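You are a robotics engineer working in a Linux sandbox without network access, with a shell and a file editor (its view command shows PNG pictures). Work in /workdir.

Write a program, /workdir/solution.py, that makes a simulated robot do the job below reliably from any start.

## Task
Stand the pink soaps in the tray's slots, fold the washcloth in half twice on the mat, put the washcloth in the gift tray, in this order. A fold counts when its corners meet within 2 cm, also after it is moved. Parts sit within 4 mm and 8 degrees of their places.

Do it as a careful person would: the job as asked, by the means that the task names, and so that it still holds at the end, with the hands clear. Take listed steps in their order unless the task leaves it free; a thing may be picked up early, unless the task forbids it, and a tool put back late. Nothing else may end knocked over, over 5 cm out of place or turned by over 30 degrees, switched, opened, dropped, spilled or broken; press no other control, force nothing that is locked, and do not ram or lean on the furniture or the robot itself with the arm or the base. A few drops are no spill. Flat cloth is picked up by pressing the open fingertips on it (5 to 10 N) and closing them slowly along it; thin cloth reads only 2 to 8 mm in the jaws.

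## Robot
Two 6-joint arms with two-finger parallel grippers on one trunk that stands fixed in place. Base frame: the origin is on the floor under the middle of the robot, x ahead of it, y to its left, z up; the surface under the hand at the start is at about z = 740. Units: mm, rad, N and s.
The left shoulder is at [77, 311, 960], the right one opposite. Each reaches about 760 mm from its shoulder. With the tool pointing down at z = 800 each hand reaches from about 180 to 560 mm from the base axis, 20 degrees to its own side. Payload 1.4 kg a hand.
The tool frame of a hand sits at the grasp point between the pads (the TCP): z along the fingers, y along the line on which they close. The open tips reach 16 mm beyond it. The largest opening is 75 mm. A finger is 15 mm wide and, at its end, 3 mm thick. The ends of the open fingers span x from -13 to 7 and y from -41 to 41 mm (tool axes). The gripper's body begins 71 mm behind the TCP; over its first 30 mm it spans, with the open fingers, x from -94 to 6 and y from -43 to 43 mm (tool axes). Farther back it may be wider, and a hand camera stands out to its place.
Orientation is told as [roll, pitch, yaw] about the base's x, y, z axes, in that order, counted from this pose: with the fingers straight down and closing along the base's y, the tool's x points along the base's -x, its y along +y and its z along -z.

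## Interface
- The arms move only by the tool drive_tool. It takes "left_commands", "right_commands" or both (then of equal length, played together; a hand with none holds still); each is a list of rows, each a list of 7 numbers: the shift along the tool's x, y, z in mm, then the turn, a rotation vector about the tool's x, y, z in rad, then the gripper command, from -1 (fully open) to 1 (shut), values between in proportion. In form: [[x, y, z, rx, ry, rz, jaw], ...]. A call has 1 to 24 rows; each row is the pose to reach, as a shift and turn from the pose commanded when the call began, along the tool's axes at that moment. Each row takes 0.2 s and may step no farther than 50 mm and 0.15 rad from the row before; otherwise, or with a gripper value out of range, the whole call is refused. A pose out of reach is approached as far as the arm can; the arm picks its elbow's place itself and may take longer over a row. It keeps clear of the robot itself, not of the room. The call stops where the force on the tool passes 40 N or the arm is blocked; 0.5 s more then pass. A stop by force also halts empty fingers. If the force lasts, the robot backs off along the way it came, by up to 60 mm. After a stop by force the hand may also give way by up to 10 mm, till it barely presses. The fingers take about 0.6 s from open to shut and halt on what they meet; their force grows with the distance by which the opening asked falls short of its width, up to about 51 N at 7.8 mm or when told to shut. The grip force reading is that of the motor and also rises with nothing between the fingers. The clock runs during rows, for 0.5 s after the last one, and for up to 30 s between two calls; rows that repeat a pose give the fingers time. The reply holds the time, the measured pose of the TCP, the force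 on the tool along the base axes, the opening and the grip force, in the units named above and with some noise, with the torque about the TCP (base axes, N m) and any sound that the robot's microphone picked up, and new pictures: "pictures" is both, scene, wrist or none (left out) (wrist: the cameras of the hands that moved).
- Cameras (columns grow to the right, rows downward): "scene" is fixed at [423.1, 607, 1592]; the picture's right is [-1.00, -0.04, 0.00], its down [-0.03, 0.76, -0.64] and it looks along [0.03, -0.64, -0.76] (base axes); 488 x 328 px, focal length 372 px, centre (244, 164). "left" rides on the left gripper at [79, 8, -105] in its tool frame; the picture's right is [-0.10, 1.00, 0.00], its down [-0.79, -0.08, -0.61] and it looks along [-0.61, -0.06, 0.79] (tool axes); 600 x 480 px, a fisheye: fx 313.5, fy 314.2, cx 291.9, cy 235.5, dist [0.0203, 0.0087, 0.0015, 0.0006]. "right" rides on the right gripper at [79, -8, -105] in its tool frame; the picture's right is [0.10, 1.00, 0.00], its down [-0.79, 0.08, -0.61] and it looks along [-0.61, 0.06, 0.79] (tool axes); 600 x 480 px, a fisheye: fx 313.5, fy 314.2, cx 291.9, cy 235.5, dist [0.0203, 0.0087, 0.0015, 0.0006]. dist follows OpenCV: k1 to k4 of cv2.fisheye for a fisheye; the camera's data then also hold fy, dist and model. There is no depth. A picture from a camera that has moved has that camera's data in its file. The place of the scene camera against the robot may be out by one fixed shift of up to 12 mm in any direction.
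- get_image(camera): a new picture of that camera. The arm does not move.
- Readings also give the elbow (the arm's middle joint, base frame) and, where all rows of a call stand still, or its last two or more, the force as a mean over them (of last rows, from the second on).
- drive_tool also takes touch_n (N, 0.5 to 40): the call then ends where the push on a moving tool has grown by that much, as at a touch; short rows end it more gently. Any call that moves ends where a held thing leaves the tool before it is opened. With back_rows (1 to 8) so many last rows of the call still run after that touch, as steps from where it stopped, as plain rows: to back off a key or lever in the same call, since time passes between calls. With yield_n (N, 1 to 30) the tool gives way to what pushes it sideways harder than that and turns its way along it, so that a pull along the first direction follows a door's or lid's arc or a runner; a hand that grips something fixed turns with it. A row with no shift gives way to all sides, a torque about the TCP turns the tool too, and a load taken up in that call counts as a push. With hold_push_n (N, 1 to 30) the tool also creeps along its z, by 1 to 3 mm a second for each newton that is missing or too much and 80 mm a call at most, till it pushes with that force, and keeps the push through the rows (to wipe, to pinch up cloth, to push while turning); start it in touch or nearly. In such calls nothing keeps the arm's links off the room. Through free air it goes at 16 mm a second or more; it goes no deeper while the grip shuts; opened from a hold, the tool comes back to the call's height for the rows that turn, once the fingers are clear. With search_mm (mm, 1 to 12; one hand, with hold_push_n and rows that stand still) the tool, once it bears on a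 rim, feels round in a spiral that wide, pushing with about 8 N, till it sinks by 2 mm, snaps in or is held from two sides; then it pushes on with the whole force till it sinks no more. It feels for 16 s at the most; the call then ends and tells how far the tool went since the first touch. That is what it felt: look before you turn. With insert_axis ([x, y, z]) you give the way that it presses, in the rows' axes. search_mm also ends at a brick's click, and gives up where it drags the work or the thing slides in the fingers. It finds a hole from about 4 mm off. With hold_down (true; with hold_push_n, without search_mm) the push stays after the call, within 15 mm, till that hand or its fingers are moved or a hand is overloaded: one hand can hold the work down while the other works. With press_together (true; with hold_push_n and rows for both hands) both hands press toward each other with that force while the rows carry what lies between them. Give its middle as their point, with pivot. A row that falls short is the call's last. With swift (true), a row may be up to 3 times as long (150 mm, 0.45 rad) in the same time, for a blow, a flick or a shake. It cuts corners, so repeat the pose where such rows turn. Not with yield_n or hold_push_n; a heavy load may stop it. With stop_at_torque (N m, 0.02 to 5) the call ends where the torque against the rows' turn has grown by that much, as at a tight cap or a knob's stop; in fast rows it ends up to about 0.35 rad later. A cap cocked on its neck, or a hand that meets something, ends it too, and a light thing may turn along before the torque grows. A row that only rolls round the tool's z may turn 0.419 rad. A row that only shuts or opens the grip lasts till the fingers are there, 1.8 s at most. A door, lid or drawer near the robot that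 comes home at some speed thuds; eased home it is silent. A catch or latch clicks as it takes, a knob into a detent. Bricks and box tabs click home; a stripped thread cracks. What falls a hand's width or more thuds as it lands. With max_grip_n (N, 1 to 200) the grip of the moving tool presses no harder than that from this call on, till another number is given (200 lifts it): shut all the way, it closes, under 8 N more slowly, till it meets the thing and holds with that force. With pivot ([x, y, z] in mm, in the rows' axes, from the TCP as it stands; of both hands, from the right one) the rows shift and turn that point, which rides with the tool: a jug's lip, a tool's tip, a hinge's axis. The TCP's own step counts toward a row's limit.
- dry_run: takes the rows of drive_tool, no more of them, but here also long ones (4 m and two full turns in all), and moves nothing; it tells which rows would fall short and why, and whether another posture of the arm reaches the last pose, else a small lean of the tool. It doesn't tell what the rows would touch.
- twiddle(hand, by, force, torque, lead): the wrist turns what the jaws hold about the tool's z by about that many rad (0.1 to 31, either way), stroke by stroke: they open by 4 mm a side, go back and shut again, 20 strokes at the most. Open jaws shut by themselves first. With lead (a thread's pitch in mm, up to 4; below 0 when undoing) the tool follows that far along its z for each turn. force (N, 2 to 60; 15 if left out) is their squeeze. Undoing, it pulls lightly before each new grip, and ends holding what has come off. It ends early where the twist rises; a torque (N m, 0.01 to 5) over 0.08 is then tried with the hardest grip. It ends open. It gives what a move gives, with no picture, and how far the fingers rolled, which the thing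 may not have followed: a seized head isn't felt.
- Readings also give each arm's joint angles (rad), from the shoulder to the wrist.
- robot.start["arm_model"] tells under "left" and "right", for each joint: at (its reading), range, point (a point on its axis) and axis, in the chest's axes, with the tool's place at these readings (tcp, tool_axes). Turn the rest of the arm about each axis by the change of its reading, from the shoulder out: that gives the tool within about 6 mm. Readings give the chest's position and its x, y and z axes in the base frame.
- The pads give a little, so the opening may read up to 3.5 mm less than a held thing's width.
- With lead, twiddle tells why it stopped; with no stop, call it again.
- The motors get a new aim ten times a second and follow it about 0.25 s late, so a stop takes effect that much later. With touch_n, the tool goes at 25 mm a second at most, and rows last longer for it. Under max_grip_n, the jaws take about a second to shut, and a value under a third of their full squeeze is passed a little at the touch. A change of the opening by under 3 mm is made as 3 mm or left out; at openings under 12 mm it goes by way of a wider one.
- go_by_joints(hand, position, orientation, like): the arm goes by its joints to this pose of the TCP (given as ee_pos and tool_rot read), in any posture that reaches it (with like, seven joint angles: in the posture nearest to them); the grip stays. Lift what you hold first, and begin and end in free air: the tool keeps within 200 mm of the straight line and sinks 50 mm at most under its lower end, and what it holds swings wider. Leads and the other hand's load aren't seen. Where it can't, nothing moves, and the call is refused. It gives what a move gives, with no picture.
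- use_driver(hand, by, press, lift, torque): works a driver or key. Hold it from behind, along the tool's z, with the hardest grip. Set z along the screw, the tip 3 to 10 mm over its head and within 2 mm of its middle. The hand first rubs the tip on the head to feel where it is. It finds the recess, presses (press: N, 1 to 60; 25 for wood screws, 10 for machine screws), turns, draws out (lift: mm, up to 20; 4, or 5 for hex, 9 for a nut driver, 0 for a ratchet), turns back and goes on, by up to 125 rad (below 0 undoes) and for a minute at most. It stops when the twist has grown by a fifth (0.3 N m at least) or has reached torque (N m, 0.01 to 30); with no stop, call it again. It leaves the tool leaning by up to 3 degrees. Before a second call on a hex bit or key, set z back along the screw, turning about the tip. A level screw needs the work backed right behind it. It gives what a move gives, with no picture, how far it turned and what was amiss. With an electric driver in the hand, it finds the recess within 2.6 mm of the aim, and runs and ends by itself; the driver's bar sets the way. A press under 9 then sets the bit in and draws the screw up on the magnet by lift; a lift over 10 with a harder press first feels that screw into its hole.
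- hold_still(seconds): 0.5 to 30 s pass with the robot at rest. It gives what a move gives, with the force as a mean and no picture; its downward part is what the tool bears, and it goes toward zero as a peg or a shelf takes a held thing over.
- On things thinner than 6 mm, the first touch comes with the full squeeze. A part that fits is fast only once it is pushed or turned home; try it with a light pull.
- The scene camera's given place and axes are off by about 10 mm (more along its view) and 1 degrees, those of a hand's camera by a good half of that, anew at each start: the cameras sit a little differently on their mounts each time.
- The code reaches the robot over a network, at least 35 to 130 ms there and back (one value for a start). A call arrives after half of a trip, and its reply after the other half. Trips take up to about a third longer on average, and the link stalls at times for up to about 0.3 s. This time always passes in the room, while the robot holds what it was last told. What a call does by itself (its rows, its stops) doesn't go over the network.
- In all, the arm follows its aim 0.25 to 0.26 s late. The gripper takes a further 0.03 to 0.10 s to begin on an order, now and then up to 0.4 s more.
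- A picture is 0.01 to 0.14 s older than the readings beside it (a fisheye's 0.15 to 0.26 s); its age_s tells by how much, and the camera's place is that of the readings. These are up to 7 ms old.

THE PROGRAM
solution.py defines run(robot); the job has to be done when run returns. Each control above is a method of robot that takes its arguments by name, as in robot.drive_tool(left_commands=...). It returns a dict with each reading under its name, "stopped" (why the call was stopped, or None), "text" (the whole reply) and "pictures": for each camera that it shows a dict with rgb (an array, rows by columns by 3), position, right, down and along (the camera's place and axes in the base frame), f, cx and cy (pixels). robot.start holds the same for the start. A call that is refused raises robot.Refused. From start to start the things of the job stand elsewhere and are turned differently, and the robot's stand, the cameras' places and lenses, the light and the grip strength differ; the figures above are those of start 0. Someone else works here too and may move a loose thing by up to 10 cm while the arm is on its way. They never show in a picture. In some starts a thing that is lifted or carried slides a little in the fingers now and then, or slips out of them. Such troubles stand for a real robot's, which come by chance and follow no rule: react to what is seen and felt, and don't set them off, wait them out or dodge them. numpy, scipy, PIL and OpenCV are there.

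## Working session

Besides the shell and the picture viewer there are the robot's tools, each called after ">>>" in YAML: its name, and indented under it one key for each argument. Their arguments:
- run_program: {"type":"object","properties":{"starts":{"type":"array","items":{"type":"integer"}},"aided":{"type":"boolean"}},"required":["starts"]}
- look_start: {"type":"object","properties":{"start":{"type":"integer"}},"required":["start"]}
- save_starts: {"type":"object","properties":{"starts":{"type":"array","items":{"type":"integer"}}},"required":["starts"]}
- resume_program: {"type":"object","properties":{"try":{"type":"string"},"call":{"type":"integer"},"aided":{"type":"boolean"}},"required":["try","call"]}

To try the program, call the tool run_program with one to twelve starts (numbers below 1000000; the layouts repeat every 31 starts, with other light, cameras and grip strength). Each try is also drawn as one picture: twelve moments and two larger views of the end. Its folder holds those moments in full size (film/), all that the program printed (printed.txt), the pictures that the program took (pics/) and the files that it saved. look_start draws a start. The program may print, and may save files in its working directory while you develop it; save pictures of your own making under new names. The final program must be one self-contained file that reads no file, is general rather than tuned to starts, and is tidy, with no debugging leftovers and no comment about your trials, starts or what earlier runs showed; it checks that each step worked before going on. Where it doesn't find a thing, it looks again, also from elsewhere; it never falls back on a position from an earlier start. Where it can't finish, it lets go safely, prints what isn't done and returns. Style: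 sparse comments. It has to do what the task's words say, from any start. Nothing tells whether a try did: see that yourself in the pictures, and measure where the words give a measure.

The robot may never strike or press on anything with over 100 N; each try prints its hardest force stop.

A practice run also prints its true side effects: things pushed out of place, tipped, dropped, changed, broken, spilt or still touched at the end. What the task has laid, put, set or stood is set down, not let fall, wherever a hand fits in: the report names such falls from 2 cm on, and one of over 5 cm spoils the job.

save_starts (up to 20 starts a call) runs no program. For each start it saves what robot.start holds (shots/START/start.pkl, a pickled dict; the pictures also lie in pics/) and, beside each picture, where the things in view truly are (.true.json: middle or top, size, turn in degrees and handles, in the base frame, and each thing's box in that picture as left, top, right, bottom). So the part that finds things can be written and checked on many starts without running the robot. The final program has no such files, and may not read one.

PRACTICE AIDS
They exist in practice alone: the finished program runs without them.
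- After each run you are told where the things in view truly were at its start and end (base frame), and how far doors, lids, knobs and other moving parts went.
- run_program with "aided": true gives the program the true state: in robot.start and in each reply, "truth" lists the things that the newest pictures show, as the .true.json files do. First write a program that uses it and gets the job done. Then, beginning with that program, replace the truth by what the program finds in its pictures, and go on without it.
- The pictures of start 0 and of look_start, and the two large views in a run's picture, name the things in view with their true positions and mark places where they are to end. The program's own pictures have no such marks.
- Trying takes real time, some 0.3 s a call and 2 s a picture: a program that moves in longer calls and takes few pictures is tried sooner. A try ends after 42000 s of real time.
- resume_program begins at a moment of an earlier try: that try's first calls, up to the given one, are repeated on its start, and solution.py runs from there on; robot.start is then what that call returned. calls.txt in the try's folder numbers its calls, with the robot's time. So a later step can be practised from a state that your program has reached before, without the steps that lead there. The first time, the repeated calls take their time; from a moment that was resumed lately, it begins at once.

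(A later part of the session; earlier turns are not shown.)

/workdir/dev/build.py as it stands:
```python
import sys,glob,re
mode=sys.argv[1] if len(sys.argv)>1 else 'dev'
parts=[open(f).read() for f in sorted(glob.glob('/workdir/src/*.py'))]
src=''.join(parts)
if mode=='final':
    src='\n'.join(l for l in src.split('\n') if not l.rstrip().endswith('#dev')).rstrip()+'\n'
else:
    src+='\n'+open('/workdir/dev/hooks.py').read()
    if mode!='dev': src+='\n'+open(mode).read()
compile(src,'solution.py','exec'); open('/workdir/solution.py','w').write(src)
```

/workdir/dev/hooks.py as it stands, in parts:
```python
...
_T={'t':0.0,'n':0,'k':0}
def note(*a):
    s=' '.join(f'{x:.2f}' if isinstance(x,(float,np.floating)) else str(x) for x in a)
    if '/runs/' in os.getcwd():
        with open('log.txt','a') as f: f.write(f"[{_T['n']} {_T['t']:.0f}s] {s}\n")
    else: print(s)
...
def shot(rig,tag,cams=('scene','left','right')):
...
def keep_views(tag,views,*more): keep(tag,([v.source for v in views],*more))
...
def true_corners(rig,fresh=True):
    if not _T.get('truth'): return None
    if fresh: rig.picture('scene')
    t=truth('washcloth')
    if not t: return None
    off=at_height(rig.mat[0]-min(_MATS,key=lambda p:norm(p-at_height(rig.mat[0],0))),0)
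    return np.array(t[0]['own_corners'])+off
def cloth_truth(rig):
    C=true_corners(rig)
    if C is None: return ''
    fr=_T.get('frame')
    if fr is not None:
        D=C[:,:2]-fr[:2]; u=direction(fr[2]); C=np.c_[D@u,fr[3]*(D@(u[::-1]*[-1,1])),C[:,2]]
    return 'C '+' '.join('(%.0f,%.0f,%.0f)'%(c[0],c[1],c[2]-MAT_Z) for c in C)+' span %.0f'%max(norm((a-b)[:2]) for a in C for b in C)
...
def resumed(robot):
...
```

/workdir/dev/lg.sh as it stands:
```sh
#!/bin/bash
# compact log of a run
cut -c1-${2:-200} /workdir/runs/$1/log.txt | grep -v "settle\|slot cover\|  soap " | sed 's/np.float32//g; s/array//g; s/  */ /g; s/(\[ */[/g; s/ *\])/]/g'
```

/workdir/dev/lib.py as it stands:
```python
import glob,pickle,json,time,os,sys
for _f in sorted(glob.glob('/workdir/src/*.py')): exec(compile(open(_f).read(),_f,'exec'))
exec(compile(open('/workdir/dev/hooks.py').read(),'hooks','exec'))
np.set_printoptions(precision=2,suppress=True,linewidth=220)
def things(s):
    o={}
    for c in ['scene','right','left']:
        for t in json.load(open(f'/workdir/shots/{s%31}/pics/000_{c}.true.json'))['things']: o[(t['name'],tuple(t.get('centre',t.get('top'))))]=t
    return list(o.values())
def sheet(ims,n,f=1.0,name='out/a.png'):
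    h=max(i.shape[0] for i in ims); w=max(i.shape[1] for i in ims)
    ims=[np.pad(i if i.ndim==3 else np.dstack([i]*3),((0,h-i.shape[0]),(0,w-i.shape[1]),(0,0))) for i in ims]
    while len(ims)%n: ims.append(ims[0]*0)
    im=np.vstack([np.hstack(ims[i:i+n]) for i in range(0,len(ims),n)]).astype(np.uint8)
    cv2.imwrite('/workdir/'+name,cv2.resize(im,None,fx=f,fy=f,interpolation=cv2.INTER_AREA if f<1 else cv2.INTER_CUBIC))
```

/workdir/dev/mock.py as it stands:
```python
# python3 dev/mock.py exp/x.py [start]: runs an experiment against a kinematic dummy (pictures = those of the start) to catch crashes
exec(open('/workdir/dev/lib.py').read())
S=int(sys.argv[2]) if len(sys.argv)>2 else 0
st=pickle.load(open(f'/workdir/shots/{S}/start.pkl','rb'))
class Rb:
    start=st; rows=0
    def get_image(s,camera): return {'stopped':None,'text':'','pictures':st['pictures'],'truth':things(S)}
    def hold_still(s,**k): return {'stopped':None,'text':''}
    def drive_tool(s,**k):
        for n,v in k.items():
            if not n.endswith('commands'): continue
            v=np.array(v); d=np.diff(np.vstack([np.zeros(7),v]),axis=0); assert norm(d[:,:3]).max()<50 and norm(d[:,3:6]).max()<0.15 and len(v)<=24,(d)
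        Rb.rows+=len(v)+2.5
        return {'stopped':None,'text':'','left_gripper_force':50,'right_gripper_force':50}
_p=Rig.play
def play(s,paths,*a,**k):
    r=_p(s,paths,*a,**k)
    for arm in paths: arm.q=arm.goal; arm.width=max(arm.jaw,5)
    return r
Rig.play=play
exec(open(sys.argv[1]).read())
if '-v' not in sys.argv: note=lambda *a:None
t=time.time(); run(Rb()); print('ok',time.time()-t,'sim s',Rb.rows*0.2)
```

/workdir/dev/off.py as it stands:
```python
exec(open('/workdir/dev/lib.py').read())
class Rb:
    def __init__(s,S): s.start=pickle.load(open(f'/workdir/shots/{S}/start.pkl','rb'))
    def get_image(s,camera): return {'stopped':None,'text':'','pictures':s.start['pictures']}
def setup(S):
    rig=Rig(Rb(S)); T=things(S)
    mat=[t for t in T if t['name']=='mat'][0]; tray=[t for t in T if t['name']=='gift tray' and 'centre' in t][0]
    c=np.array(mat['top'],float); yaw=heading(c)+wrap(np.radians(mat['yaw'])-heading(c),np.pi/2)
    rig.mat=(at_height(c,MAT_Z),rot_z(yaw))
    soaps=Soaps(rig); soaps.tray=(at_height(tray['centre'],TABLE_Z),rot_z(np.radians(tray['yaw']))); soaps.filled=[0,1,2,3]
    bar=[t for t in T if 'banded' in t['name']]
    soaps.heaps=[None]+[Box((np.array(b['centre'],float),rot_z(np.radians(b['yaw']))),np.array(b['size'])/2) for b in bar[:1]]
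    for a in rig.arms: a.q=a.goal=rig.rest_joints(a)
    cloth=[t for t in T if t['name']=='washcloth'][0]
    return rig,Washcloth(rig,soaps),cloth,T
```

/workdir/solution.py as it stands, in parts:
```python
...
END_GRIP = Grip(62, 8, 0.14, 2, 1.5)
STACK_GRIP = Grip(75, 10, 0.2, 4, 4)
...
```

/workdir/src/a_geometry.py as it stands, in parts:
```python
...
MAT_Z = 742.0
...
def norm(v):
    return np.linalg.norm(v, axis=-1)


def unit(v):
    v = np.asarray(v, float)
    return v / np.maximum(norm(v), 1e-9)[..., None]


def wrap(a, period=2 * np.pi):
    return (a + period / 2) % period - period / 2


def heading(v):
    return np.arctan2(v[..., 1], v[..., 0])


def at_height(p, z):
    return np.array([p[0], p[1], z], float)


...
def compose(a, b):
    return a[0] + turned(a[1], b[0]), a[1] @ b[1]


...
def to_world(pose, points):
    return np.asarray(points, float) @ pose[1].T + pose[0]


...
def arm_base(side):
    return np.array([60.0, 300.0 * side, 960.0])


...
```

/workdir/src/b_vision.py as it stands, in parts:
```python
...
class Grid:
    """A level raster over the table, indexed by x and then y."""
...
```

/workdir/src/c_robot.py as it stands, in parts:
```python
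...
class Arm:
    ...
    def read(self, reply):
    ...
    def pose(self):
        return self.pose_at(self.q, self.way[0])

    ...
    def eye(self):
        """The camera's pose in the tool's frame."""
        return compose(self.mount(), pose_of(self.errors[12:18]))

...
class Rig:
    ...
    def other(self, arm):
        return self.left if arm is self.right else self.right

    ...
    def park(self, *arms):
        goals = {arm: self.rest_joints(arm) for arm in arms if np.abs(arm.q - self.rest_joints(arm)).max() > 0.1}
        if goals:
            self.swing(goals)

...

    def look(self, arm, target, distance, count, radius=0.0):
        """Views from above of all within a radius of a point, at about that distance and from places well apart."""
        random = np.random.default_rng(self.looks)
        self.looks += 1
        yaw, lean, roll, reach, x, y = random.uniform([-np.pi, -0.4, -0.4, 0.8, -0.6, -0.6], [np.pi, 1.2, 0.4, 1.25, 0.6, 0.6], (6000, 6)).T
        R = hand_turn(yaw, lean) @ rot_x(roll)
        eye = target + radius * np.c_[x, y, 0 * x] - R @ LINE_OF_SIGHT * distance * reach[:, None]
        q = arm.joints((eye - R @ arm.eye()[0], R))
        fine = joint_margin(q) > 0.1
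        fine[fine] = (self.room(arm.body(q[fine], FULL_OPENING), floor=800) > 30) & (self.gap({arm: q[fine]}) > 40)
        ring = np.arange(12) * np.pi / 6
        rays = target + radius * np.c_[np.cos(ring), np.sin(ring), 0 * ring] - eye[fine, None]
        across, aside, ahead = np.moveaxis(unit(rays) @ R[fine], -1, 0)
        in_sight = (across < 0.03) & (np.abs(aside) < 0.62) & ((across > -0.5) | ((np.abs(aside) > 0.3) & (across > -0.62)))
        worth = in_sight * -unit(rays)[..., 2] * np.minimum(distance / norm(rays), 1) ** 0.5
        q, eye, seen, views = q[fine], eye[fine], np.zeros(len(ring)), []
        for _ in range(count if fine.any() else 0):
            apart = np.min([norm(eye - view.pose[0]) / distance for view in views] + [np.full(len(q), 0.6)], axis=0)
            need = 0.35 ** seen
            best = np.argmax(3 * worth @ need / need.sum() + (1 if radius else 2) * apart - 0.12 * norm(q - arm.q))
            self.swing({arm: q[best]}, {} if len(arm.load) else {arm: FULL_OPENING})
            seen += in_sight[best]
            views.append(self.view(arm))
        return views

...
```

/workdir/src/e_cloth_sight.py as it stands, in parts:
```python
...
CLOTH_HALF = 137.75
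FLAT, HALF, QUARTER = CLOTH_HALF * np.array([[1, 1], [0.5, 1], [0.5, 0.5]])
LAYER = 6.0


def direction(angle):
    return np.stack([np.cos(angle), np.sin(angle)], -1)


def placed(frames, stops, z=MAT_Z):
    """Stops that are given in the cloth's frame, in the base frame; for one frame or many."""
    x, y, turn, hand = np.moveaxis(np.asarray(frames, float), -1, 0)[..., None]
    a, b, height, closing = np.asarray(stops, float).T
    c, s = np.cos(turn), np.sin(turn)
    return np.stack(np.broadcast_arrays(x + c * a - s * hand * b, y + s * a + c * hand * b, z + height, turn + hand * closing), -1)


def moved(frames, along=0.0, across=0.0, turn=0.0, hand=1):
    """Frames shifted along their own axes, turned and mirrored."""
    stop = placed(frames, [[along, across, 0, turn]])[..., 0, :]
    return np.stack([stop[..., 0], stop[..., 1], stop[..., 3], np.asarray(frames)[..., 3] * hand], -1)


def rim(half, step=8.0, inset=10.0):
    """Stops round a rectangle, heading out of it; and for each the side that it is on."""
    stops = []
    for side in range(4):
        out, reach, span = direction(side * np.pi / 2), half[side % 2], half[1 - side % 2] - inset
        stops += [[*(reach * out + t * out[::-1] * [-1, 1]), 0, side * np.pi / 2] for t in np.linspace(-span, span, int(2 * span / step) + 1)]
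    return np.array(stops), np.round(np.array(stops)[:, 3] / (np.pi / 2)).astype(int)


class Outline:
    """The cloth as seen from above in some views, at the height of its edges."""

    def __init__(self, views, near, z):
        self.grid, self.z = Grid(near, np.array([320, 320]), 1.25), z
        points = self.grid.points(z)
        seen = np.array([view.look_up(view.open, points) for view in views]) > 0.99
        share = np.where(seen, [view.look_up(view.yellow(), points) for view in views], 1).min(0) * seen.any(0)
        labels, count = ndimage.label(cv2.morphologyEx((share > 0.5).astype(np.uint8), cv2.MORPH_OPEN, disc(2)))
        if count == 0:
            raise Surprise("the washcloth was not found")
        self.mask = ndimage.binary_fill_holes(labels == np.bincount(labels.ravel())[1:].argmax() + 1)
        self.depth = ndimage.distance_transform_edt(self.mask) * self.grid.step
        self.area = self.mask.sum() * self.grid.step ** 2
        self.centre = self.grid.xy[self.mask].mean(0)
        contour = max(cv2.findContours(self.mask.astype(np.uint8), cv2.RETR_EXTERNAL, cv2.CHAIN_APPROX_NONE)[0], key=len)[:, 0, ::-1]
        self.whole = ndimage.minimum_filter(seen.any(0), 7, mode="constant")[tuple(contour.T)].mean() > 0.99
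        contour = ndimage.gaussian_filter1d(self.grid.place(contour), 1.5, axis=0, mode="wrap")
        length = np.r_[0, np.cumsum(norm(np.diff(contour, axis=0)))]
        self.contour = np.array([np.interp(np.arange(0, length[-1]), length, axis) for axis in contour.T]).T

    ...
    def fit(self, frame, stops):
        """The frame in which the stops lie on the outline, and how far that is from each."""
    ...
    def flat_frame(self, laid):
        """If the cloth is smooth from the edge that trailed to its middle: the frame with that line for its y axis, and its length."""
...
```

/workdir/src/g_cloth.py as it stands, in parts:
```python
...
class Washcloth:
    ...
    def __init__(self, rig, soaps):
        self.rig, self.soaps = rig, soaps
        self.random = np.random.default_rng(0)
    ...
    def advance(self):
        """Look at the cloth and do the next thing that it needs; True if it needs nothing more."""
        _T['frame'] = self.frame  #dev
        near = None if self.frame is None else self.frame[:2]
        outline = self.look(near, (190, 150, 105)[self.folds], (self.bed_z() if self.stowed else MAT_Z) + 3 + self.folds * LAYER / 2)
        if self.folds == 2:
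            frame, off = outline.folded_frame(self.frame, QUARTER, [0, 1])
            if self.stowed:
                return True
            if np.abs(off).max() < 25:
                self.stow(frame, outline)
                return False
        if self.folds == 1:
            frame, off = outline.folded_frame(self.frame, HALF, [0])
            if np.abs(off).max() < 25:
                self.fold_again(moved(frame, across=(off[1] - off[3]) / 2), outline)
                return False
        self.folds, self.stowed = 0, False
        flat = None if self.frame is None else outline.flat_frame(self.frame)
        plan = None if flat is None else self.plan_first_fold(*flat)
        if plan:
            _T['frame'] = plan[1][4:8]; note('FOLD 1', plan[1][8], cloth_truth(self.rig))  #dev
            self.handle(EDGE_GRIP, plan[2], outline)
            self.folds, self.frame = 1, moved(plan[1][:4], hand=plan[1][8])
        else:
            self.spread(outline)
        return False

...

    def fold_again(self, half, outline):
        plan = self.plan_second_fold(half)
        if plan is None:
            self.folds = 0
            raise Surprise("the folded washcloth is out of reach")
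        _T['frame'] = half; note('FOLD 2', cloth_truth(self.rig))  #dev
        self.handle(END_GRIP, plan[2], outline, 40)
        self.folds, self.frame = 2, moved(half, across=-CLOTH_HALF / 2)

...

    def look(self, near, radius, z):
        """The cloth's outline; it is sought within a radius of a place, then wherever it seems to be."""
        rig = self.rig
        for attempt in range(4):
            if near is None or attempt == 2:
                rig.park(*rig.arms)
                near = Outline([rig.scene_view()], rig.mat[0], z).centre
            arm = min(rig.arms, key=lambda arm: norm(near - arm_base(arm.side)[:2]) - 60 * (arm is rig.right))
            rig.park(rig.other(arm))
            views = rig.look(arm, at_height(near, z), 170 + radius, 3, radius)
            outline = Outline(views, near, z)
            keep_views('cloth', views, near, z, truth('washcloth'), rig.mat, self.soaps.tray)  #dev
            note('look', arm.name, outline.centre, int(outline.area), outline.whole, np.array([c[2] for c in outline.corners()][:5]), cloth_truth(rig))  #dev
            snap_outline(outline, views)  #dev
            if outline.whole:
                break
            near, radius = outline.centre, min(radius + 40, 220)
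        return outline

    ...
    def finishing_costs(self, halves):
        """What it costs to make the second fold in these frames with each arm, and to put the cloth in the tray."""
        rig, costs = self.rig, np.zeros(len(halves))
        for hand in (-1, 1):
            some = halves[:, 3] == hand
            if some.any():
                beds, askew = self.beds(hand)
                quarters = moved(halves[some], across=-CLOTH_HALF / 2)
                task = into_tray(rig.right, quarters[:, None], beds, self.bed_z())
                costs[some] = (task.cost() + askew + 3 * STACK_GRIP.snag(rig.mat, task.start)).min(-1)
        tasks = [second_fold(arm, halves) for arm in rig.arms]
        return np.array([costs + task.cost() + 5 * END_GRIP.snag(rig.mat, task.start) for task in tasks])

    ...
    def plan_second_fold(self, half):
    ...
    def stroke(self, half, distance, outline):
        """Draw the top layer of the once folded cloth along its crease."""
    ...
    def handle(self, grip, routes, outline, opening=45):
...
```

```bash
cd /workdir && python3 - <<'EOF'
p='src/g_cloth.py'; s=open(p).read()
s=s.replace("3 * STACK_GRIP.snag","6 * STACK_GRIP.snag").replace("5 * END_GRIP.snag","7 * END_GRIP.snag")
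s=s.replace('''    def fold_again(self, half, outline):
        plan = self.plan_second_fold(half)
''','''    def corner(self, frame, corner, z):
        """Where, in a frame, the outline has the corner that is expected at a place; as seen from close above."""
        rig, place = self.rig, placed(frame, [[*corner, 0, 0]], z)[0, :3]
        arm = self.nearer_arm(place)
        views = rig.look(arm, place, 160, 1, steep=True)
        outline = Outline(views, place, z, 90, 0.5)
        stops = np.array([[0, -t * np.sign(corner[1]), 0, heading(corner * [1, 0])] for t in range(8, 45, 2)]
                         + [[-t * np.sign(corner[0]), 0, 0, heading(corner * [0, 1])] for t in range(8, 45, 2)])
        own, miss = outline.fit(moved(frame, *corner), stops)
        found = in_frame(frame, own[:2]) - EDGE_BLUR * np.sign(corner)
        keep_views('corner', views, frame, corner, z, true_corners(rig))  #dev
        note('  corner', found, np.degrees(wrap(own[2] - frame[2])), np.abs(miss).max(), 'eye', in_frame(frame, views[0].pose[0][:2]) - corner, views[0].pose[0][2] - z)  #dev
        return found

    def fold_again(self, half, outline):
        _T['frame'] = half; note('HALF', cloth_truth(self.rig))  #dev
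        ends = [self.corner(half, HALF * [-1, sign], MAT_Z + LAYER) for sign in (1, -1)]
        for attempt in range(3):
            shift = ends[0][1] - ends[1][1] - 2 * CLOTH_HALF
            note('  shift', shift)  #dev
            if attempt and shift > TOP_LAYER_SHIFT - 2.5:
                break
            self.stroke(half, max(TOP_LAYER_SHIFT + 2 - shift, 4), None if attempt else outline)
            ends = [self.corner(half, HALF * [-1, sign], MAT_Z + LAYER) for sign in (1, -1)]
        half = moved(half, across=ends[0][1] - CLOTH_HALF)
        plan = self.plan_second_fold(half)
''')
s=s.replace('''            arm = min(rig.arms, key=lambda arm: norm(near - arm_base(arm.side)[:2]) - 60 * (arm is rig.right))
            rig.park(rig.other(arm))
            views = rig.look(arm, at_height(near, z), 170 + radius, 3, radius)
''','''            views = rig.look(self.nearer_arm(near), at_height(near, z), 170 + radius, 3, radius)
''')
s=s.replace('''    def look(self, near, radius, z):''','''    def nearer_arm(self, place):
        """The arm to look at a place with; the other one makes way."""
        arm = min(self.rig.arms, key=lambda arm: norm(place[:2] - arm_base(arm.side)[:2]) - 60 * (arm is self.rig.right))
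        self.rig.park(self.rig.other(arm))
        return arm

    def look(self, near, radius, z):''')
s=s.replace('''        flat = None if self.frame is None else outline.flat_frame(self.frame)
''','''        flat = None if self.frame is None else outline.flat_frame(self.frame)
        if flat is not None:
            _T['frame'] = flat[0]; note('FLAT', cloth_truth(self.rig))  #dev
            left, right = (self.corner(flat[0], FLAT * [-1, sign], MAT_Z + 3) for sign in (1, -1))
            flat = moved(flat[0], (left[0] + right[0]) / 2 + CLOTH_HALF, 0, (right[0] - left[0]) / (2 * CLOTH_HALF)), flat[1]
''')
s=s.replace("        self.handle(END_GRIP, plan[2], outline, 40)","        self.handle(END_GRIP, plan[2], None, 40)")
open(p,'w').write(s)

p='src/e_cloth_sight.py'; s=open(p).read()
s=s.replace('''    def __init__(self, views, near, z):
        self.grid, self.z = Grid(near, np.array([320, 320]), 1.25), z''','''    def __init__(self, views, near, z, reach=320, step=1.25):
        self.grid, self.z = Grid(near, np.array([reach, reach]), step), z''')
s=s.replace("LAYER = 6.0\n","LAYER = 6.0\nEDGE_BLUR = 1.5\n")
s=s.replace('''def rim(half''','''def in_frame(frame, points):
    out = direction(frame[2])
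    return (points - frame[:2]) @ np.array([out, frame[3] * out[::-1] * [-1, 1]]).T


def rim(half''')
open(p,'w').write(s)

p='src/c_robot.py'; s=open(p).read()
s=s.replace("def look(self, arm, target, distance, count, radius=0.0):","def look(self, arm, target, distance, count, radius=0.0, steep=False):")
s=s.replace("worth = in_sight * -unit(rays)[..., 2] * np.minimum(distance / norm(rays), 1) ** 0.5","worth = in_sight * (1 - norm(unit(rays)[..., :2]) if steep else -unit(rays)[..., 2]) * np.minimum(distance / norm(rays), 1) ** 0.5")
s=s.replace("eye = target + radius * np.c_[x, y, 0 * x] - R @","eye = target + max(radius, 40 * steep) * np.c_[x, y, 0 * x] - R @")
open(p,'w').write(s)
EOF
cat > exp/e27.py <<'EOF'
def run(robot):
    rig,w=resumed(robot)
    w.frame=np.array({'0':[465.05,19.16,0,1]}['0'])
    w.run(); note('CLOTH DONE',cloth_truth(rig))
    shot(rig,'end',('scene','right'))
EOF
cat exp/e22.py; python3 dev/build.py exp/e27.py; sed -i 's/        Rb.rows+=len(v)+2.5/            Rb.rows+=len(v)+2.5/' dev/mock.py
```

```text
def run(robot):
    rig,w=resumed(robot)
    w.frame=np.array([465.05,19.16,0,1])
    for _ in range(4):
        if w.advance() or w.folds==0: break
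    rig.park(*rig.arms)
```

>>> resume_program:
  try: "036_start0"
  call: 245
  aided: true

```text
start 0: the program crashed; ended at 443 s after 10 calls; force stops 0; side effects: none; picture: runs/045_start0/film.png
truly, at the start (base frame, mm): gift tray middle [533.0, -296.0, 756.0], turned -12.0 degrees; guest soap middle [344.0, 283.0, 767.0], turned -115.0 degrees; guest soap middle [536.0, 206.0, 767.0], turned -7.0 degrees; guest soap middle [369.0, 190.0, 767.0], turned -35.0 degrees; guest soap middle [522.0, 152.0, 767.0], turned 161.0 degrees; washcloth middle [441.0, -27.0, 760.0], its own corners [[454.0, -25.0, 745.0], [529.0, -109.0, 745.0], [321.0, -20.0, 745.0], [446.0, 112.0, 746.0]], 40% lying open; mat top [488.0, -40.0, 742.0], turned -90.0 degrees; gift tray top [500.0, -289.0, 746.0], turned -12.0 degrees; brown mailer right front ear middle [369.0, 433.0, 741.0], turned to -0.0 degrees (shut 90.0, open 0.0); brown mailer front wall middle [368.0, 540.0, 741.0], turned to 0.0 degrees (shut 90.0, open 0.0); brown mailer right outer wall middle [447.0, 424.0, 741.0], turned to -0.0 degrees (shut 90.0, open 0.0); brown mailer right wall top middle [447.0, 393.0, 741.0], turned to -0.0 degrees (shut 90.0, open 0.0); brown mailer middle [447.0, 540.0, 741.0], turned -90.0 degrees; brown mailer right inner wall middle [447.0, 363.0, 741.0], turned to -0.0 degrees (shut 90.0, open 0.0); brown mailer left front ear middle [369.0, 647.0, 741.0], turned to -0.0 degrees (shut 90.0, open 0.0); banded soap bar middle [448.0, 270.0, 755.0], turned -4.0 degrees
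truly, at the end (base frame, mm): gift tray middle [531.0, -296.0, 756.0], turned -12.0 degrees; guest soap middle [638.0, -243.0, 774.0], turned 167.0 degrees; guest soap middle [617.0, -340.0, 773.0], turned 167.0 degrees; guest soap middle [606.0, -389.0, 772.0], turned 167.0 degrees; guest soap middle [628.0, -292.0, 773.0], turned -13.0 degrees; washcloth middle [474.0, 20.0, 748.0], its own corners [[346.0, 159.0, 745.0], [618.0, 130.0, 746.0], [583.0, -109.0, 745.0], [350.0, -117.0, 750.0]], 86% lying open; mat top [488.0, -40.0, 742.0], turned -90.0 degrees; gift tray top [498.0, -288.0, 746.0], turned -12.0 degrees; brown mailer right front ear middle [369.0, 433.0, 741.0], turned to -0.0 degrees (shut 90.0, open 0.0); brown mailer front wall middle [368.0, 540.0, 741.0], turned to 0.0 degrees (shut 90.0, open 0.0); brown mailer right wall top middle [447.0, 393.0, 741.0], turned to -0.0 degrees (shut 90.0, open 0.0); brown mailer right inner wall middle [447.0, 363.0, 741.0], turned to -0.0 degrees (shut 90.0, open 0.0); brown mailer right outer wall middle [447.0, 424.0, 741.0], turned to -0.0 degrees (shut 90.0, open 0.0); banded soap bar middle [448.0, 270.0, 755.0], turned -4.0 degrees; brown mailer middle [447.0, 540.0, 741.0], turned -90.0 degrees; brown mailer right back ear middle [525.0, 433.0, 741.0], turned to 0.0 degrees (shut 90.0, open 0.0)
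truly, parts that move: brown mailer right front ear turns from 90 (shut) to 0 (open) degrees: -0 at the start, -0 to -0 on the way, -0 at the end; brown mailer front wall turns from 90 (shut) to 0 (open) degrees: 0 at the start, 0 to 0 on the way, 0 at the end; brown mailer right outer wall turns from 90 (shut) to 0 (open) degrees: -0 at the start, -0 to -0 on the way, -0 at the end; brown mailer right wall top turns from 90 (shut) to 0 (open) degrees: -0 at the start, -0 to -0 on the way, -0 at the end; brown mailer right inner wall turns from 90 (shut) to 0 (open) degrees: -0 at the start, -0 to -0 on the way, -0 at the end; brown mailer left front ear turns from 90 (shut) to 0 (open) degrees: -0 at the start, -0 to -0 on the way, -0 at the end; brown mailer right back ear turns from 90 (shut) to 0 (open) degrees: 0 at the start, 0 to 0 on the way, 0 at the end; brown mailer right lid wing turns from 90 (shut) to 0 (open) degrees: 0 at the start, 0 to 0 on the way, 0 at the end
Traceback (most recent call last):
  File "solution.py", line 2295, in run
    w.run(); note('CLOTH DONE',cloth_truth(rig))
    ~~~~~^^
  File "solution.py", line 1863, in run
    if self.advance():
       ~~~~~~~~~~~~^^
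  File "solution.py", line 1873, in advance
    outline = self.look(near, (190, 150, 105)[self.folds], (self.bed_z() if self.stowed else MAT_Z) + 3 + self.folds * LAYER / 2)
  File "solution.py", line 1986, in look
    note('look', arm.name, outline.centre, int(outline.area), outline.whole, np.array([c[2] for c in outline.corners()][:5]), cloth_truth(rig))  #dev
                 ^^^
NameError: name 'arm' is not defined. Did you mean: 'Arm'?
```

```bash
cd /workdir && dev/lg.sh 045_start0 | grep -v "flat?\|^.*look"
```

```text
cut: /workdir/runs/045_start0/log.txt: No such file or directory
```

```bash
cd /workdir && sed -i "s/note('look', arm.name, /note('look', /" src/g_cloth.py && cat >> dev/build.py <<'EOF'
import symtable,builtins
top=symtable.symtable(src,'s','exec'); known={s.get_name() for s in top.get_symbols() if s.is_assigned() or s.is_imported() or s.is_namespace()}|set(dir(builtins)); used=set()
def walk(t):
    for s in t.get_symbols():
        if s.is_global() and s.is_referenced():
            used.add(s.get_name())
            if s.get_name() not in known: print('UNDEFINED',s.get_name(),'in',t.get_name(),t.get_lineno())
    for c in t.get_children(): walk(c)
walk(top)
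attrs=set(re.findall(r'def (\w+)',src))|set(re.findall(r'\.(\w+)\b(?=[^\n(]*=)',src))|set(re.findall(r'__dict__|source',src))
for m in set(re.findall(r'\b(?:self|rig|arm|grip|outline|w)\.(\w+)',src))-attrs: print('ATTR?',m)
if mode=='final':
    for n in sorted(set(re.findall(r'def (\w+)',src))|{k for k in known if k.isupper()}):
        if len(re.findall(r'\b'+n+r'\b',src))==1 and n not in ('run','__init__'): print('UNUSED',n)
EOF
python3 dev/build.py exp/e27.py
```

```text
(no output)
```

>>> resume_program:
  try: "036_start0"
  call: 245
  aided: true

```text
start 0: the program crashed; ended at 446 s after 13 calls; force stops 0; side effects: none; picture: runs/046_start0/film.png
truly, at the start (base frame, mm): gift tray middle [533.0, -296.0, 756.0], turned -12.0 degrees; guest soap middle [344.0, 283.0, 767.0], turned -115.0 degrees; guest soap middle [536.0, 206.0, 767.0], turned -7.0 degrees; guest soap middle [369.0, 190.0, 767.0], turned -35.0 degrees; guest soap middle [522.0, 152.0, 767.0], turned 161.0 degrees; washcloth middle [441.0, -27.0, 760.0], its own corners [[454.0, -25.0, 745.0], [529.0, -109.0, 745.0], [321.0, -20.0, 745.0], [446.0, 112.0, 746.0]], 40% lying open; mat top [488.0, -40.0, 742.0], turned -90.0 degrees; gift tray top [500.0, -289.0, 746.0], turned -12.0 degrees; brown mailer right front ear middle [369.0, 433.0, 741.0], turned to -0.0 degrees (shut 90.0, open 0.0); brown mailer front wall middle [368.0, 540.0, 741.0], turned to 0.0 degrees (shut 90.0, open 0.0); brown mailer right outer wall middle [447.0, 424.0, 741.0], turned to -0.0 degrees (shut 90.0, open 0.0); brown mailer right wall top middle [447.0, 393.0, 741.0], turned to -0.0 degrees (shut 90.0, open 0.0); brown mailer middle [447.0, 540.0, 741.0], turned -90.0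 degrees; brown mailer right inner wall middle [447.0, 363.0, 741.0], turned to -0.0 degrees (shut 90.0, open 0.0); brown mailer left front ear middle [369.0, 647.0, 741.0], turned to -0.0 degrees (shut 90.0, open 0.0); banded soap bar middle [448.0, 270.0, 755.0], turned -4.0 degrees
truly, at the end (base frame, mm): gift tray middle [531.0, -296.0, 756.0], turned -12.0 degrees; guest soap middle [638.0, -243.0, 774.0], turned 167.0 degrees; guest soap middle [617.0, -340.0, 773.0], turned 167.0 degrees; guest soap middle [606.0, -389.0, 772.0], turned 167.0 degrees; guest soap middle [628.0, -292.0, 773.0], turned -13.0 degrees; washcloth middle [474.0, 20.0, 748.0], its own corners [[346.0, 159.0, 745.0], [618.0, 130.0, 746.0], [583.0, -109.0, 745.0], [350.0, -117.0, 750.0]], 86% lying open; mat top [488.0, -40.0, 742.0], turned -90.0 degrees; gift tray top [498.0, -288.0, 746.0], turned -12.0 degrees; brown mailer right front ear middle [369.0, 433.0, 741.0], turned to -0.0 degrees (shut 90.0, open 0.0); brown mailer front wall middle [368.0, 540.0, 741.0], turned to 0.0 degrees (shut 90.0, open 0.0); brown mailer right wall top middle [447.0, 393.0, 741.0], turned to -0.0 degrees (shut 90.0, open 0.0); brown mailer right inner wall middle [447.0, 363.0, 741.0], turned to -0.0 degrees (shut 90.0, open 0.0); brown mailer right outer wall middle [447.0, 424.0, 741.0], turned to -0.0 degrees (shut 90.0, open 0.0); banded soap bar middle [448.0, 270.0, 755.0], turned -4.0 degrees; brown mailer middle [447.0, 540.0, 741.0], turned -90.0 degrees; brown mailer right back ear middle [525.0, 433.0, 741.0], turned to 0.0 degrees (shut 90.0, open 0.0)
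truly, parts that move: brown mailer right front ear turns from 90 (shut) to 0 (open) degrees: -0 at the start, -0 to -0 on the way, -0 at the end; brown mailer front wall turns from 90 (shut) to 0 (open) degrees: 0 at the start, 0 to 0 on the way, 0 at the end; brown mailer right outer wall turns from 90 (shut) to 0 (open) degrees: -0 at the start, -0 to -0 on the way, -0 at the end; brown mailer right wall top turns from 90 (shut) to 0 (open) degrees: -0 at the start, -0 to -0 on the way, -0 at the end; brown mailer right inner wall turns from 90 (shut) to 0 (open) degrees: -0 at the start, -0 to -0 on the way, -0 at the end; brown mailer left front ear turns from 90 (shut) to 0 (open) degrees: -0 at the start, -0 to -0 on the way, -0 at the end; brown mailer right back ear turns from 90 (shut) to 0 (open) degrees: 0 at the start, 0 to 0 on the way, 0 at the end
Traceback (most recent call last):
  File "solution.py", line 2295, in run
    w.run(); note('CLOTH DONE',cloth_truth(rig))
    ~~~~~^^
  File "solution.py", line 1863, in run
    if self.advance():
       ~~~~~~~~~~~~^^
  File "solution.py", line 1890, in advance
    left, right = (self.corner(flat[0], FLAT * [-1, sign], MAT_Z + 3) for sign in (1, -1))
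    ^^^^^^^^^^^
  File "solution.py", line 1890, in <genexpr>
    left, right = (self.corner(flat[0], FLAT * [-1, sign], MAT_Z + 3) for sign in (1, -1))
                   ~~~~~~~~~~~^^^^^^^^^^^^^^^^^^^^^^^^^^^^^^^^^^^^^^^
  File "solution.py", line 1926, in corner
    outline = Outline(views, place, z, 90, 0.5)
  File "solution.py", line 1554, in __init__
    share = np.where(seen, [view.look_up(view.yellow(), points) for view in views], 1).min(0) * seen.any(0)
            ~~~~~~~~~~~~~~~~~~~~~~~~~~~~~~~~~~~~~~~~~~~~~~~~~~~~~~~~~~~~~~~~~~~~~~~~~~~~~~^^^
ValueError: zero-size array to reduction operation minimum which has no identity
```

```bash
cd /workdir && dev/lg.sh 046_start0 | grep -v "flat?\|^.*look"
```

```text
[12 442s] FLAT C (-135,138,3) (136,107,4) (100,-131,3) (-133,-138,8) span 364
```

```bash
cd /workdir && sed -i "s/views = rig.look(arm, place, 160, 1, steep=True)/views = rig.look(arm, place, 215, 1, steep=True)/" src/g_cloth.py && cat > dev/t36.py <<'EOF'
exec(open('/workdir/dev/off.py').read())
for S in (0,3,4,12):
    rig,w,cloth,T=setup(S)
    def swing(goals,*a,**k):
        for arm,q in goals.items(): arm.q=arm.goal=q
    rig.swing=swing; rig.view=lambda arm: type('V',(),{'pose':compose(arm.pose,arm.eye())})
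    out=[]
    for x,y in itertools.product((-160,0,150),(-140,0,200)):
        p=to_world(rig.mat,[x,y,3]); v=rig.look(w.nearer_arm(p),p,215,1,steep=True); out.append((v[0].pose[0]-p).round().astype(int).tolist() if v else None)
    print(S,out)
EOF
python3 dev/t36.py; python3 dev/build.py exp/e27.py
```

```text
0 [[2, -3, 238], [-13, -12, 229], [0, -7, 239], [9, 2, 228], [-2, 4, 231], [5, -1, 231], [-13, -14, 233], [-12, -54, 235], [-21, 23, 260]]
3 [[2, -3, 238], [-13, -12, 229], [0, -7, 239], [9, 2, 228], [-2, 4, 231], [5, -1, 231], [-13, -14, 233], [-12, -54, 235], [-21, 23, 260]]
4 [[2, -3, 238], [-4, 1, 232], [0, -3, 238], [-3, 1, 234], [7, 1, 237], [5, -6, 229], [-9, -5, 232], [-10, -7, 252], [-17, -54, 226]]
12 [[2, -3, 238], [-12, 7, 249], [0, -7, 239], [7, 2, 236], [0, 6, 243], [5, -1, 231], [-13, -14, 233], [-18, -11, 246], [-16, -17, 233]]
```

>>> resume_program:
  try: "036_start0"
  call: 245
  aided: true

```text
start 0: the program ran to its end; ended at 664 s after 139 calls; force stops 0; side effects: none; picture: runs/047_start0/film.png
truly, at the start (base frame, mm): gift tray middle [533.0, -296.0, 756.0], turned -12.0 degrees; guest soap middle [344.0, 283.0, 767.0], turned -115.0 degrees; guest soap middle [536.0, 206.0, 767.0], turned -7.0 degrees; guest soap middle [369.0, 190.0, 767.0], turned -35.0 degrees; guest soap middle [522.0, 152.0, 767.0], turned 161.0 degrees; washcloth middle [441.0, -27.0, 760.0], its own corners [[454.0, -25.0, 745.0], [529.0, -109.0, 745.0], [321.0, -20.0, 745.0], [446.0, 112.0, 746.0]], 40% lying open; mat top [488.0, -40.0, 742.0], turned -90.0 degrees; gift tray top [500.0, -289.0, 746.0], turned -12.0 degrees; brown mailer right front ear middle [369.0, 433.0, 741.0], turned to -0.0 degrees (shut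 90.0, open 0.0); brown mailer front wall middle [368.0, 540.0, 741.0], turned to 0.0 degrees (shut 90.0, open 0.0); brown mailer right outer wall middle [447.0, 424.0, 741.0], turned to -0.0 degrees (shut 90.0, open 0.0); brown mailer right wall top middle [447.0, 393.0, 741.0], turned to -0.0 degrees (shut 90.0, open 0.0); brown mailer middle [447.0, 540.0, 741.0], turned -90.0 degrees; brown mailer right inner wall middle [447.0, 363.0, 741.0], turned to -0.0 degrees (shut 90.0, open 0.0); brown mailer left front ear middle [369.0, 647.0, 741.0], turned to -0.0 degrees (shut 90.0, open 0.0); banded soap bar middle [448.0, 270.0, 755.0], turned -4.0 degrees
truly, at the end (base frame, mm): gift tray middle [531.0, -296.0, 756.0], turned -12.0 degrees; guest soap middle [638.0, -243.0, 774.0], turned 167.0 degrees; guest soap middle [617.0, -340.0, 773.0], turned 167.0 degrees; guest soap middle [606.0, -389.0, 772.0], turned 167.0 degrees; guest soap middle [628.0, -292.0, 773.0], turned -13.0 degrees; washcloth middle [495.0, -297.0, 758.0], its own corners [[430.0, -357.0, 761.0], [419.0, -317.0, 766.0], [424.0, -369.0, 748.0], [412.0, -357.0, 756.0]], 29% lying open; mat top [488.0, -40.0, 742.0], turned -90.0 degrees; gift tray top [498.0, -288.0, 746.0], turned -12.0 degrees; brown mailer right front ear middle [369.0, 433.0, 741.0], turned to -0.0 degrees (shut 90.0, open 0.0); brown mailer front wall middle [368.0, 540.0, 741.0], turned to 0.0 degrees (shut 90.0, open 0.0); brown mailer right wall top middle [447.0, 393.0, 741.0], turned to -0.0 degrees (shut 90.0, open 0.0); brown mailer right inner wall middle [447.0, 363.0, 741.0], turned to -0.0 degrees (shut 90.0, open 0.0); brown mailer right outer wall middle [447.0, 424.0, 741.0], turned to -0.0 degrees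 (shut 90.0, open 0.0); banded soap bar middle [448.0, 270.0, 755.0], turned -4.0 degrees; brown mailer middle [447.0, 540.0, 741.0], turned -90.0 degrees; brown mailer right back ear middle [525.0, 433.0, 741.0], turned to 0.0 degrees (shut 90.0, open 0.0)
truly, parts that move: brown mailer right front ear turns from 90 (shut) to 0 (open) degrees: -0 at the start, -0 to -0 on the way, -0 at the end; brown mailer front wall turns from 90 (shut) to 0 (open) degrees: 0 at the start, 0 to 0 on the way, 0 at the end; brown mailer right outer wall turns from 90 (shut) to 0 (open) degrees: -0 at the start, -0 to -0 on the way, -0 at the end; brown mailer right wall top turns from 90 (shut) to 0 (open) degrees: -0 at the start, -0 to -0 on the way, -0 at the end; brown mailer right inner wall turns from 90 (shut) to 0 (open) degrees: -0 at the start, -0 to -0 on the way, -0 at the end; brown mailer left front ear turns from 90 (shut) to 0 (open) degrees: -0 at the start, -0 to -0 on the way, -0 at the end; brown mailer right back ear turns from 90 (shut) to 0 (open) degrees: 0 at the start, 0 to 0 on the way, 0 at the end; brown mailer right lid wing turns from 90 (shut) to 0 (open) degrees: 0 at the start, 0 to 0 on the way, 0 at the end
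```

```bash
cd /workdir && dev/lg.sh 047_start0 | grep -v "flat?\|^.*look"
```

```text
[12 442s] FLAT C (-135,140,3) (136,107,4) (98,-131,3) (-135,-136,8) span 364
[16 449s] corner [-138.38 141.35] -5.51 1.11 eye [-5.73 3.46] 229.25
[20 458s] corner [-136.89 -137.36] 4.46 1.64 eye [ 0.47 -2.32] 236.18
[20 458s] plan [482.15 47.1 -0. 1. 480.2 19.81 0.02 1. 1. ] cost 4.89 0.18 [('left', [[-89.0, 10.0], [-90.0, 10.0]], ('right', [[91.0, 20.0], [90.0, 20.0]]]
[21 458s] FOLD 1 1.00 C (-135,141,3) (137,107,4) (97,-132,3) (-136,-135,8) span 364
[29 473s] pressed ([-2.12, -0.53], np.float64(0.2768488649481924), np.float64(8.3)) ([-1.71, -1.93], np.float64(2.241458072923706), np.float64(7.4))
[35 481s] pressed ([1.03, -0.36], np.float64(0.5152410927042865), np.float64(7.1)) ([1.12, 2.78], np.float64(2.380591137256374), np.float64(9.2))
[41 490s] pressed ([0.44, 1.09], np.float64(0.43970668234305776), np.float64(6.6)) ([2.38, 0.67], np.float64(2.5414753124327945), np.float64(8.9))
[42 493s] ! ['stopped in row 4 (right hand): the held thing left the tool; the commanded pose is now the measured one']
[44 494s] shut (5.2, [-0.46, -0.63]) (4.4, [2.02, 1.1]) C (-117,142,3) (117,119,3) (96,-133,3) (-126,-133,8) span 350
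[47 500s] led (5.2, [0.92, -3.8 , 1.73]) (4.2, [-0.17, 0.94, 3.92]) C (-43,175,10) (-54,165,2) (-58,-112,3) (-70,-99,15) span 287
[57 520s] folded? [488.1 48.41 -0.03 1. ] [0. 5.06 4.52 2.75] [[-2.0, 1.0], [3.0, 8.0], [1.0, 7.0], [2.0, 4.0]]
[58 520s] HALF C (-59,142,10) (-69,133,2) (-59,-144,3) (-73,-133,15) span 286
[62 529s] corner [-69.47 143.11] -2.43 9.62 eye [1.94 2.38] 228.37
[66 539s] corner [ -74.03 -143.76] 2.15 13.19 eye [ 4.61 -5.85] 226.10
[66 539s] shift 11.37
[66 539s] plan right cost 0.12 0.12 [('right', [[-2.0, 20.0], [-2.0, 20.0]]]
[71 549s] pressed ([-2.65, -0.05], np.float64(8.179287038462007), np.float64(1.7))
[76 552s] stroked 4 3.54 [2.9 3.5 0.4] C (-59,142,10) (-69,133,2) (-59,-144,3) (-73,-133,15) span 286
[81 560s] corner [-70.28 142.85] -1.87 7.97 eye [ 8.64 -1.72] 226.66
[85 567s] corner [ -73.08 -142.37] 1.95 12.55 eye [-2.4 0.47] 254.40
[85 567s] shift 9.73
[85 567s] plan left cost 0.06 0.03 [('left', [[-2.0, 10.0], [-2.0, 10.0]]]
[86 567s] FOLD 2 C (-59,137,10) (-69,128,2) (-59,-149,3) (-74,-138,16) span 286
[91 578s] pressed ([-3.56, -0.18], np.float64(2.0946331624477352), np.float64(7.6))
[93 586s] shut (7.8, [-3.67, -4.79]) C (-51,113,19) (-54,123,6) (-59,-149,4) (-74,-135,16) span 272
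[96 590s] led (7.6, [-0.87, 1.26, 0.79]) C (-52,-66,40) (-60,-62,28) (-59,-149,4) (-74,-135,15) span 87
[106 606s] folded? [487.38 -11.79 -0.01 1. ] [-0.28 0.48 5.42 10.39] [[-1.0, 1.0], [-2.0, 1.0], [4.0, 8.0], [9.0, 12.0]]
[114 620s] tray [ 527.75 -297.34 741.45 -12.16] 344 487 [0, 1, 2, 3]
[115 626s] plan [ 494.51 -290.18 -0.21 1. ] cost 0.08 0.08 [('right', [[-0.0, 10.0], [-12.0, 10.0]]]
[116 626s] STOW C (-58,-80,17) (-72,-49,21) (-62,-81,3) (-77,-67,12) span 34
[121 634s] pressed ([-2.14, -2.8], np.float64(5.248433656547718), np.float64(9.7))
[123 637s] shut (14.5, [3.67, 11.79]) C (-39,-36,29) (-56,12,55) (-29,-44,10) (-56,-41,31) span 62
[127 645s] led (13.4, [4.88, 0.65, 6.92]) C (-41,-315,40) (-52,-269,62) (-27,-328,21) (-59,-314,44) span 64
[136 664s] folded? [ 498.54 -294.58 -0.19 1. ] [-0.05 -0.02 10.78 13.55] [[-2.0, 2.0], [-1.0, 1.0], [10.0, 11.0], [12.0, 18.0]]
[137 664s] CLOTH DONE C (-52,-80,19) (-71,-44,24) (-55,-93,6) (-69,-84,14) span 52
[139 664s] end ('l', [249, 390, 1010], 39.5, [1, 0, 1] ('r', [414, -304, 942], 75.0, [5, 1, 0] [[430, -357, 761], [419, -317, 766], [424, -369, 748], [412, -357, 756]] 0.29 785.00
```

```bash
cd /workdir; ls runs/023*/k*; python3 dev/st.py $(ls runs/023*/k*_views_*.pkl)
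```

```text
runs/023_start0/k003_views_half_r.pkl
runs/023_start0/k004_views_half_l.pkl
runs/023_start0/k006_views_quarter.pkl
runs/023_start0/k009_views_quarter2.pkl
runs/023_start0/k016_views_tray.pkl
1.0426721572875977
1.0161983966827393
1.030724048614502
1.0497431755065918
1.0024466514587402
```

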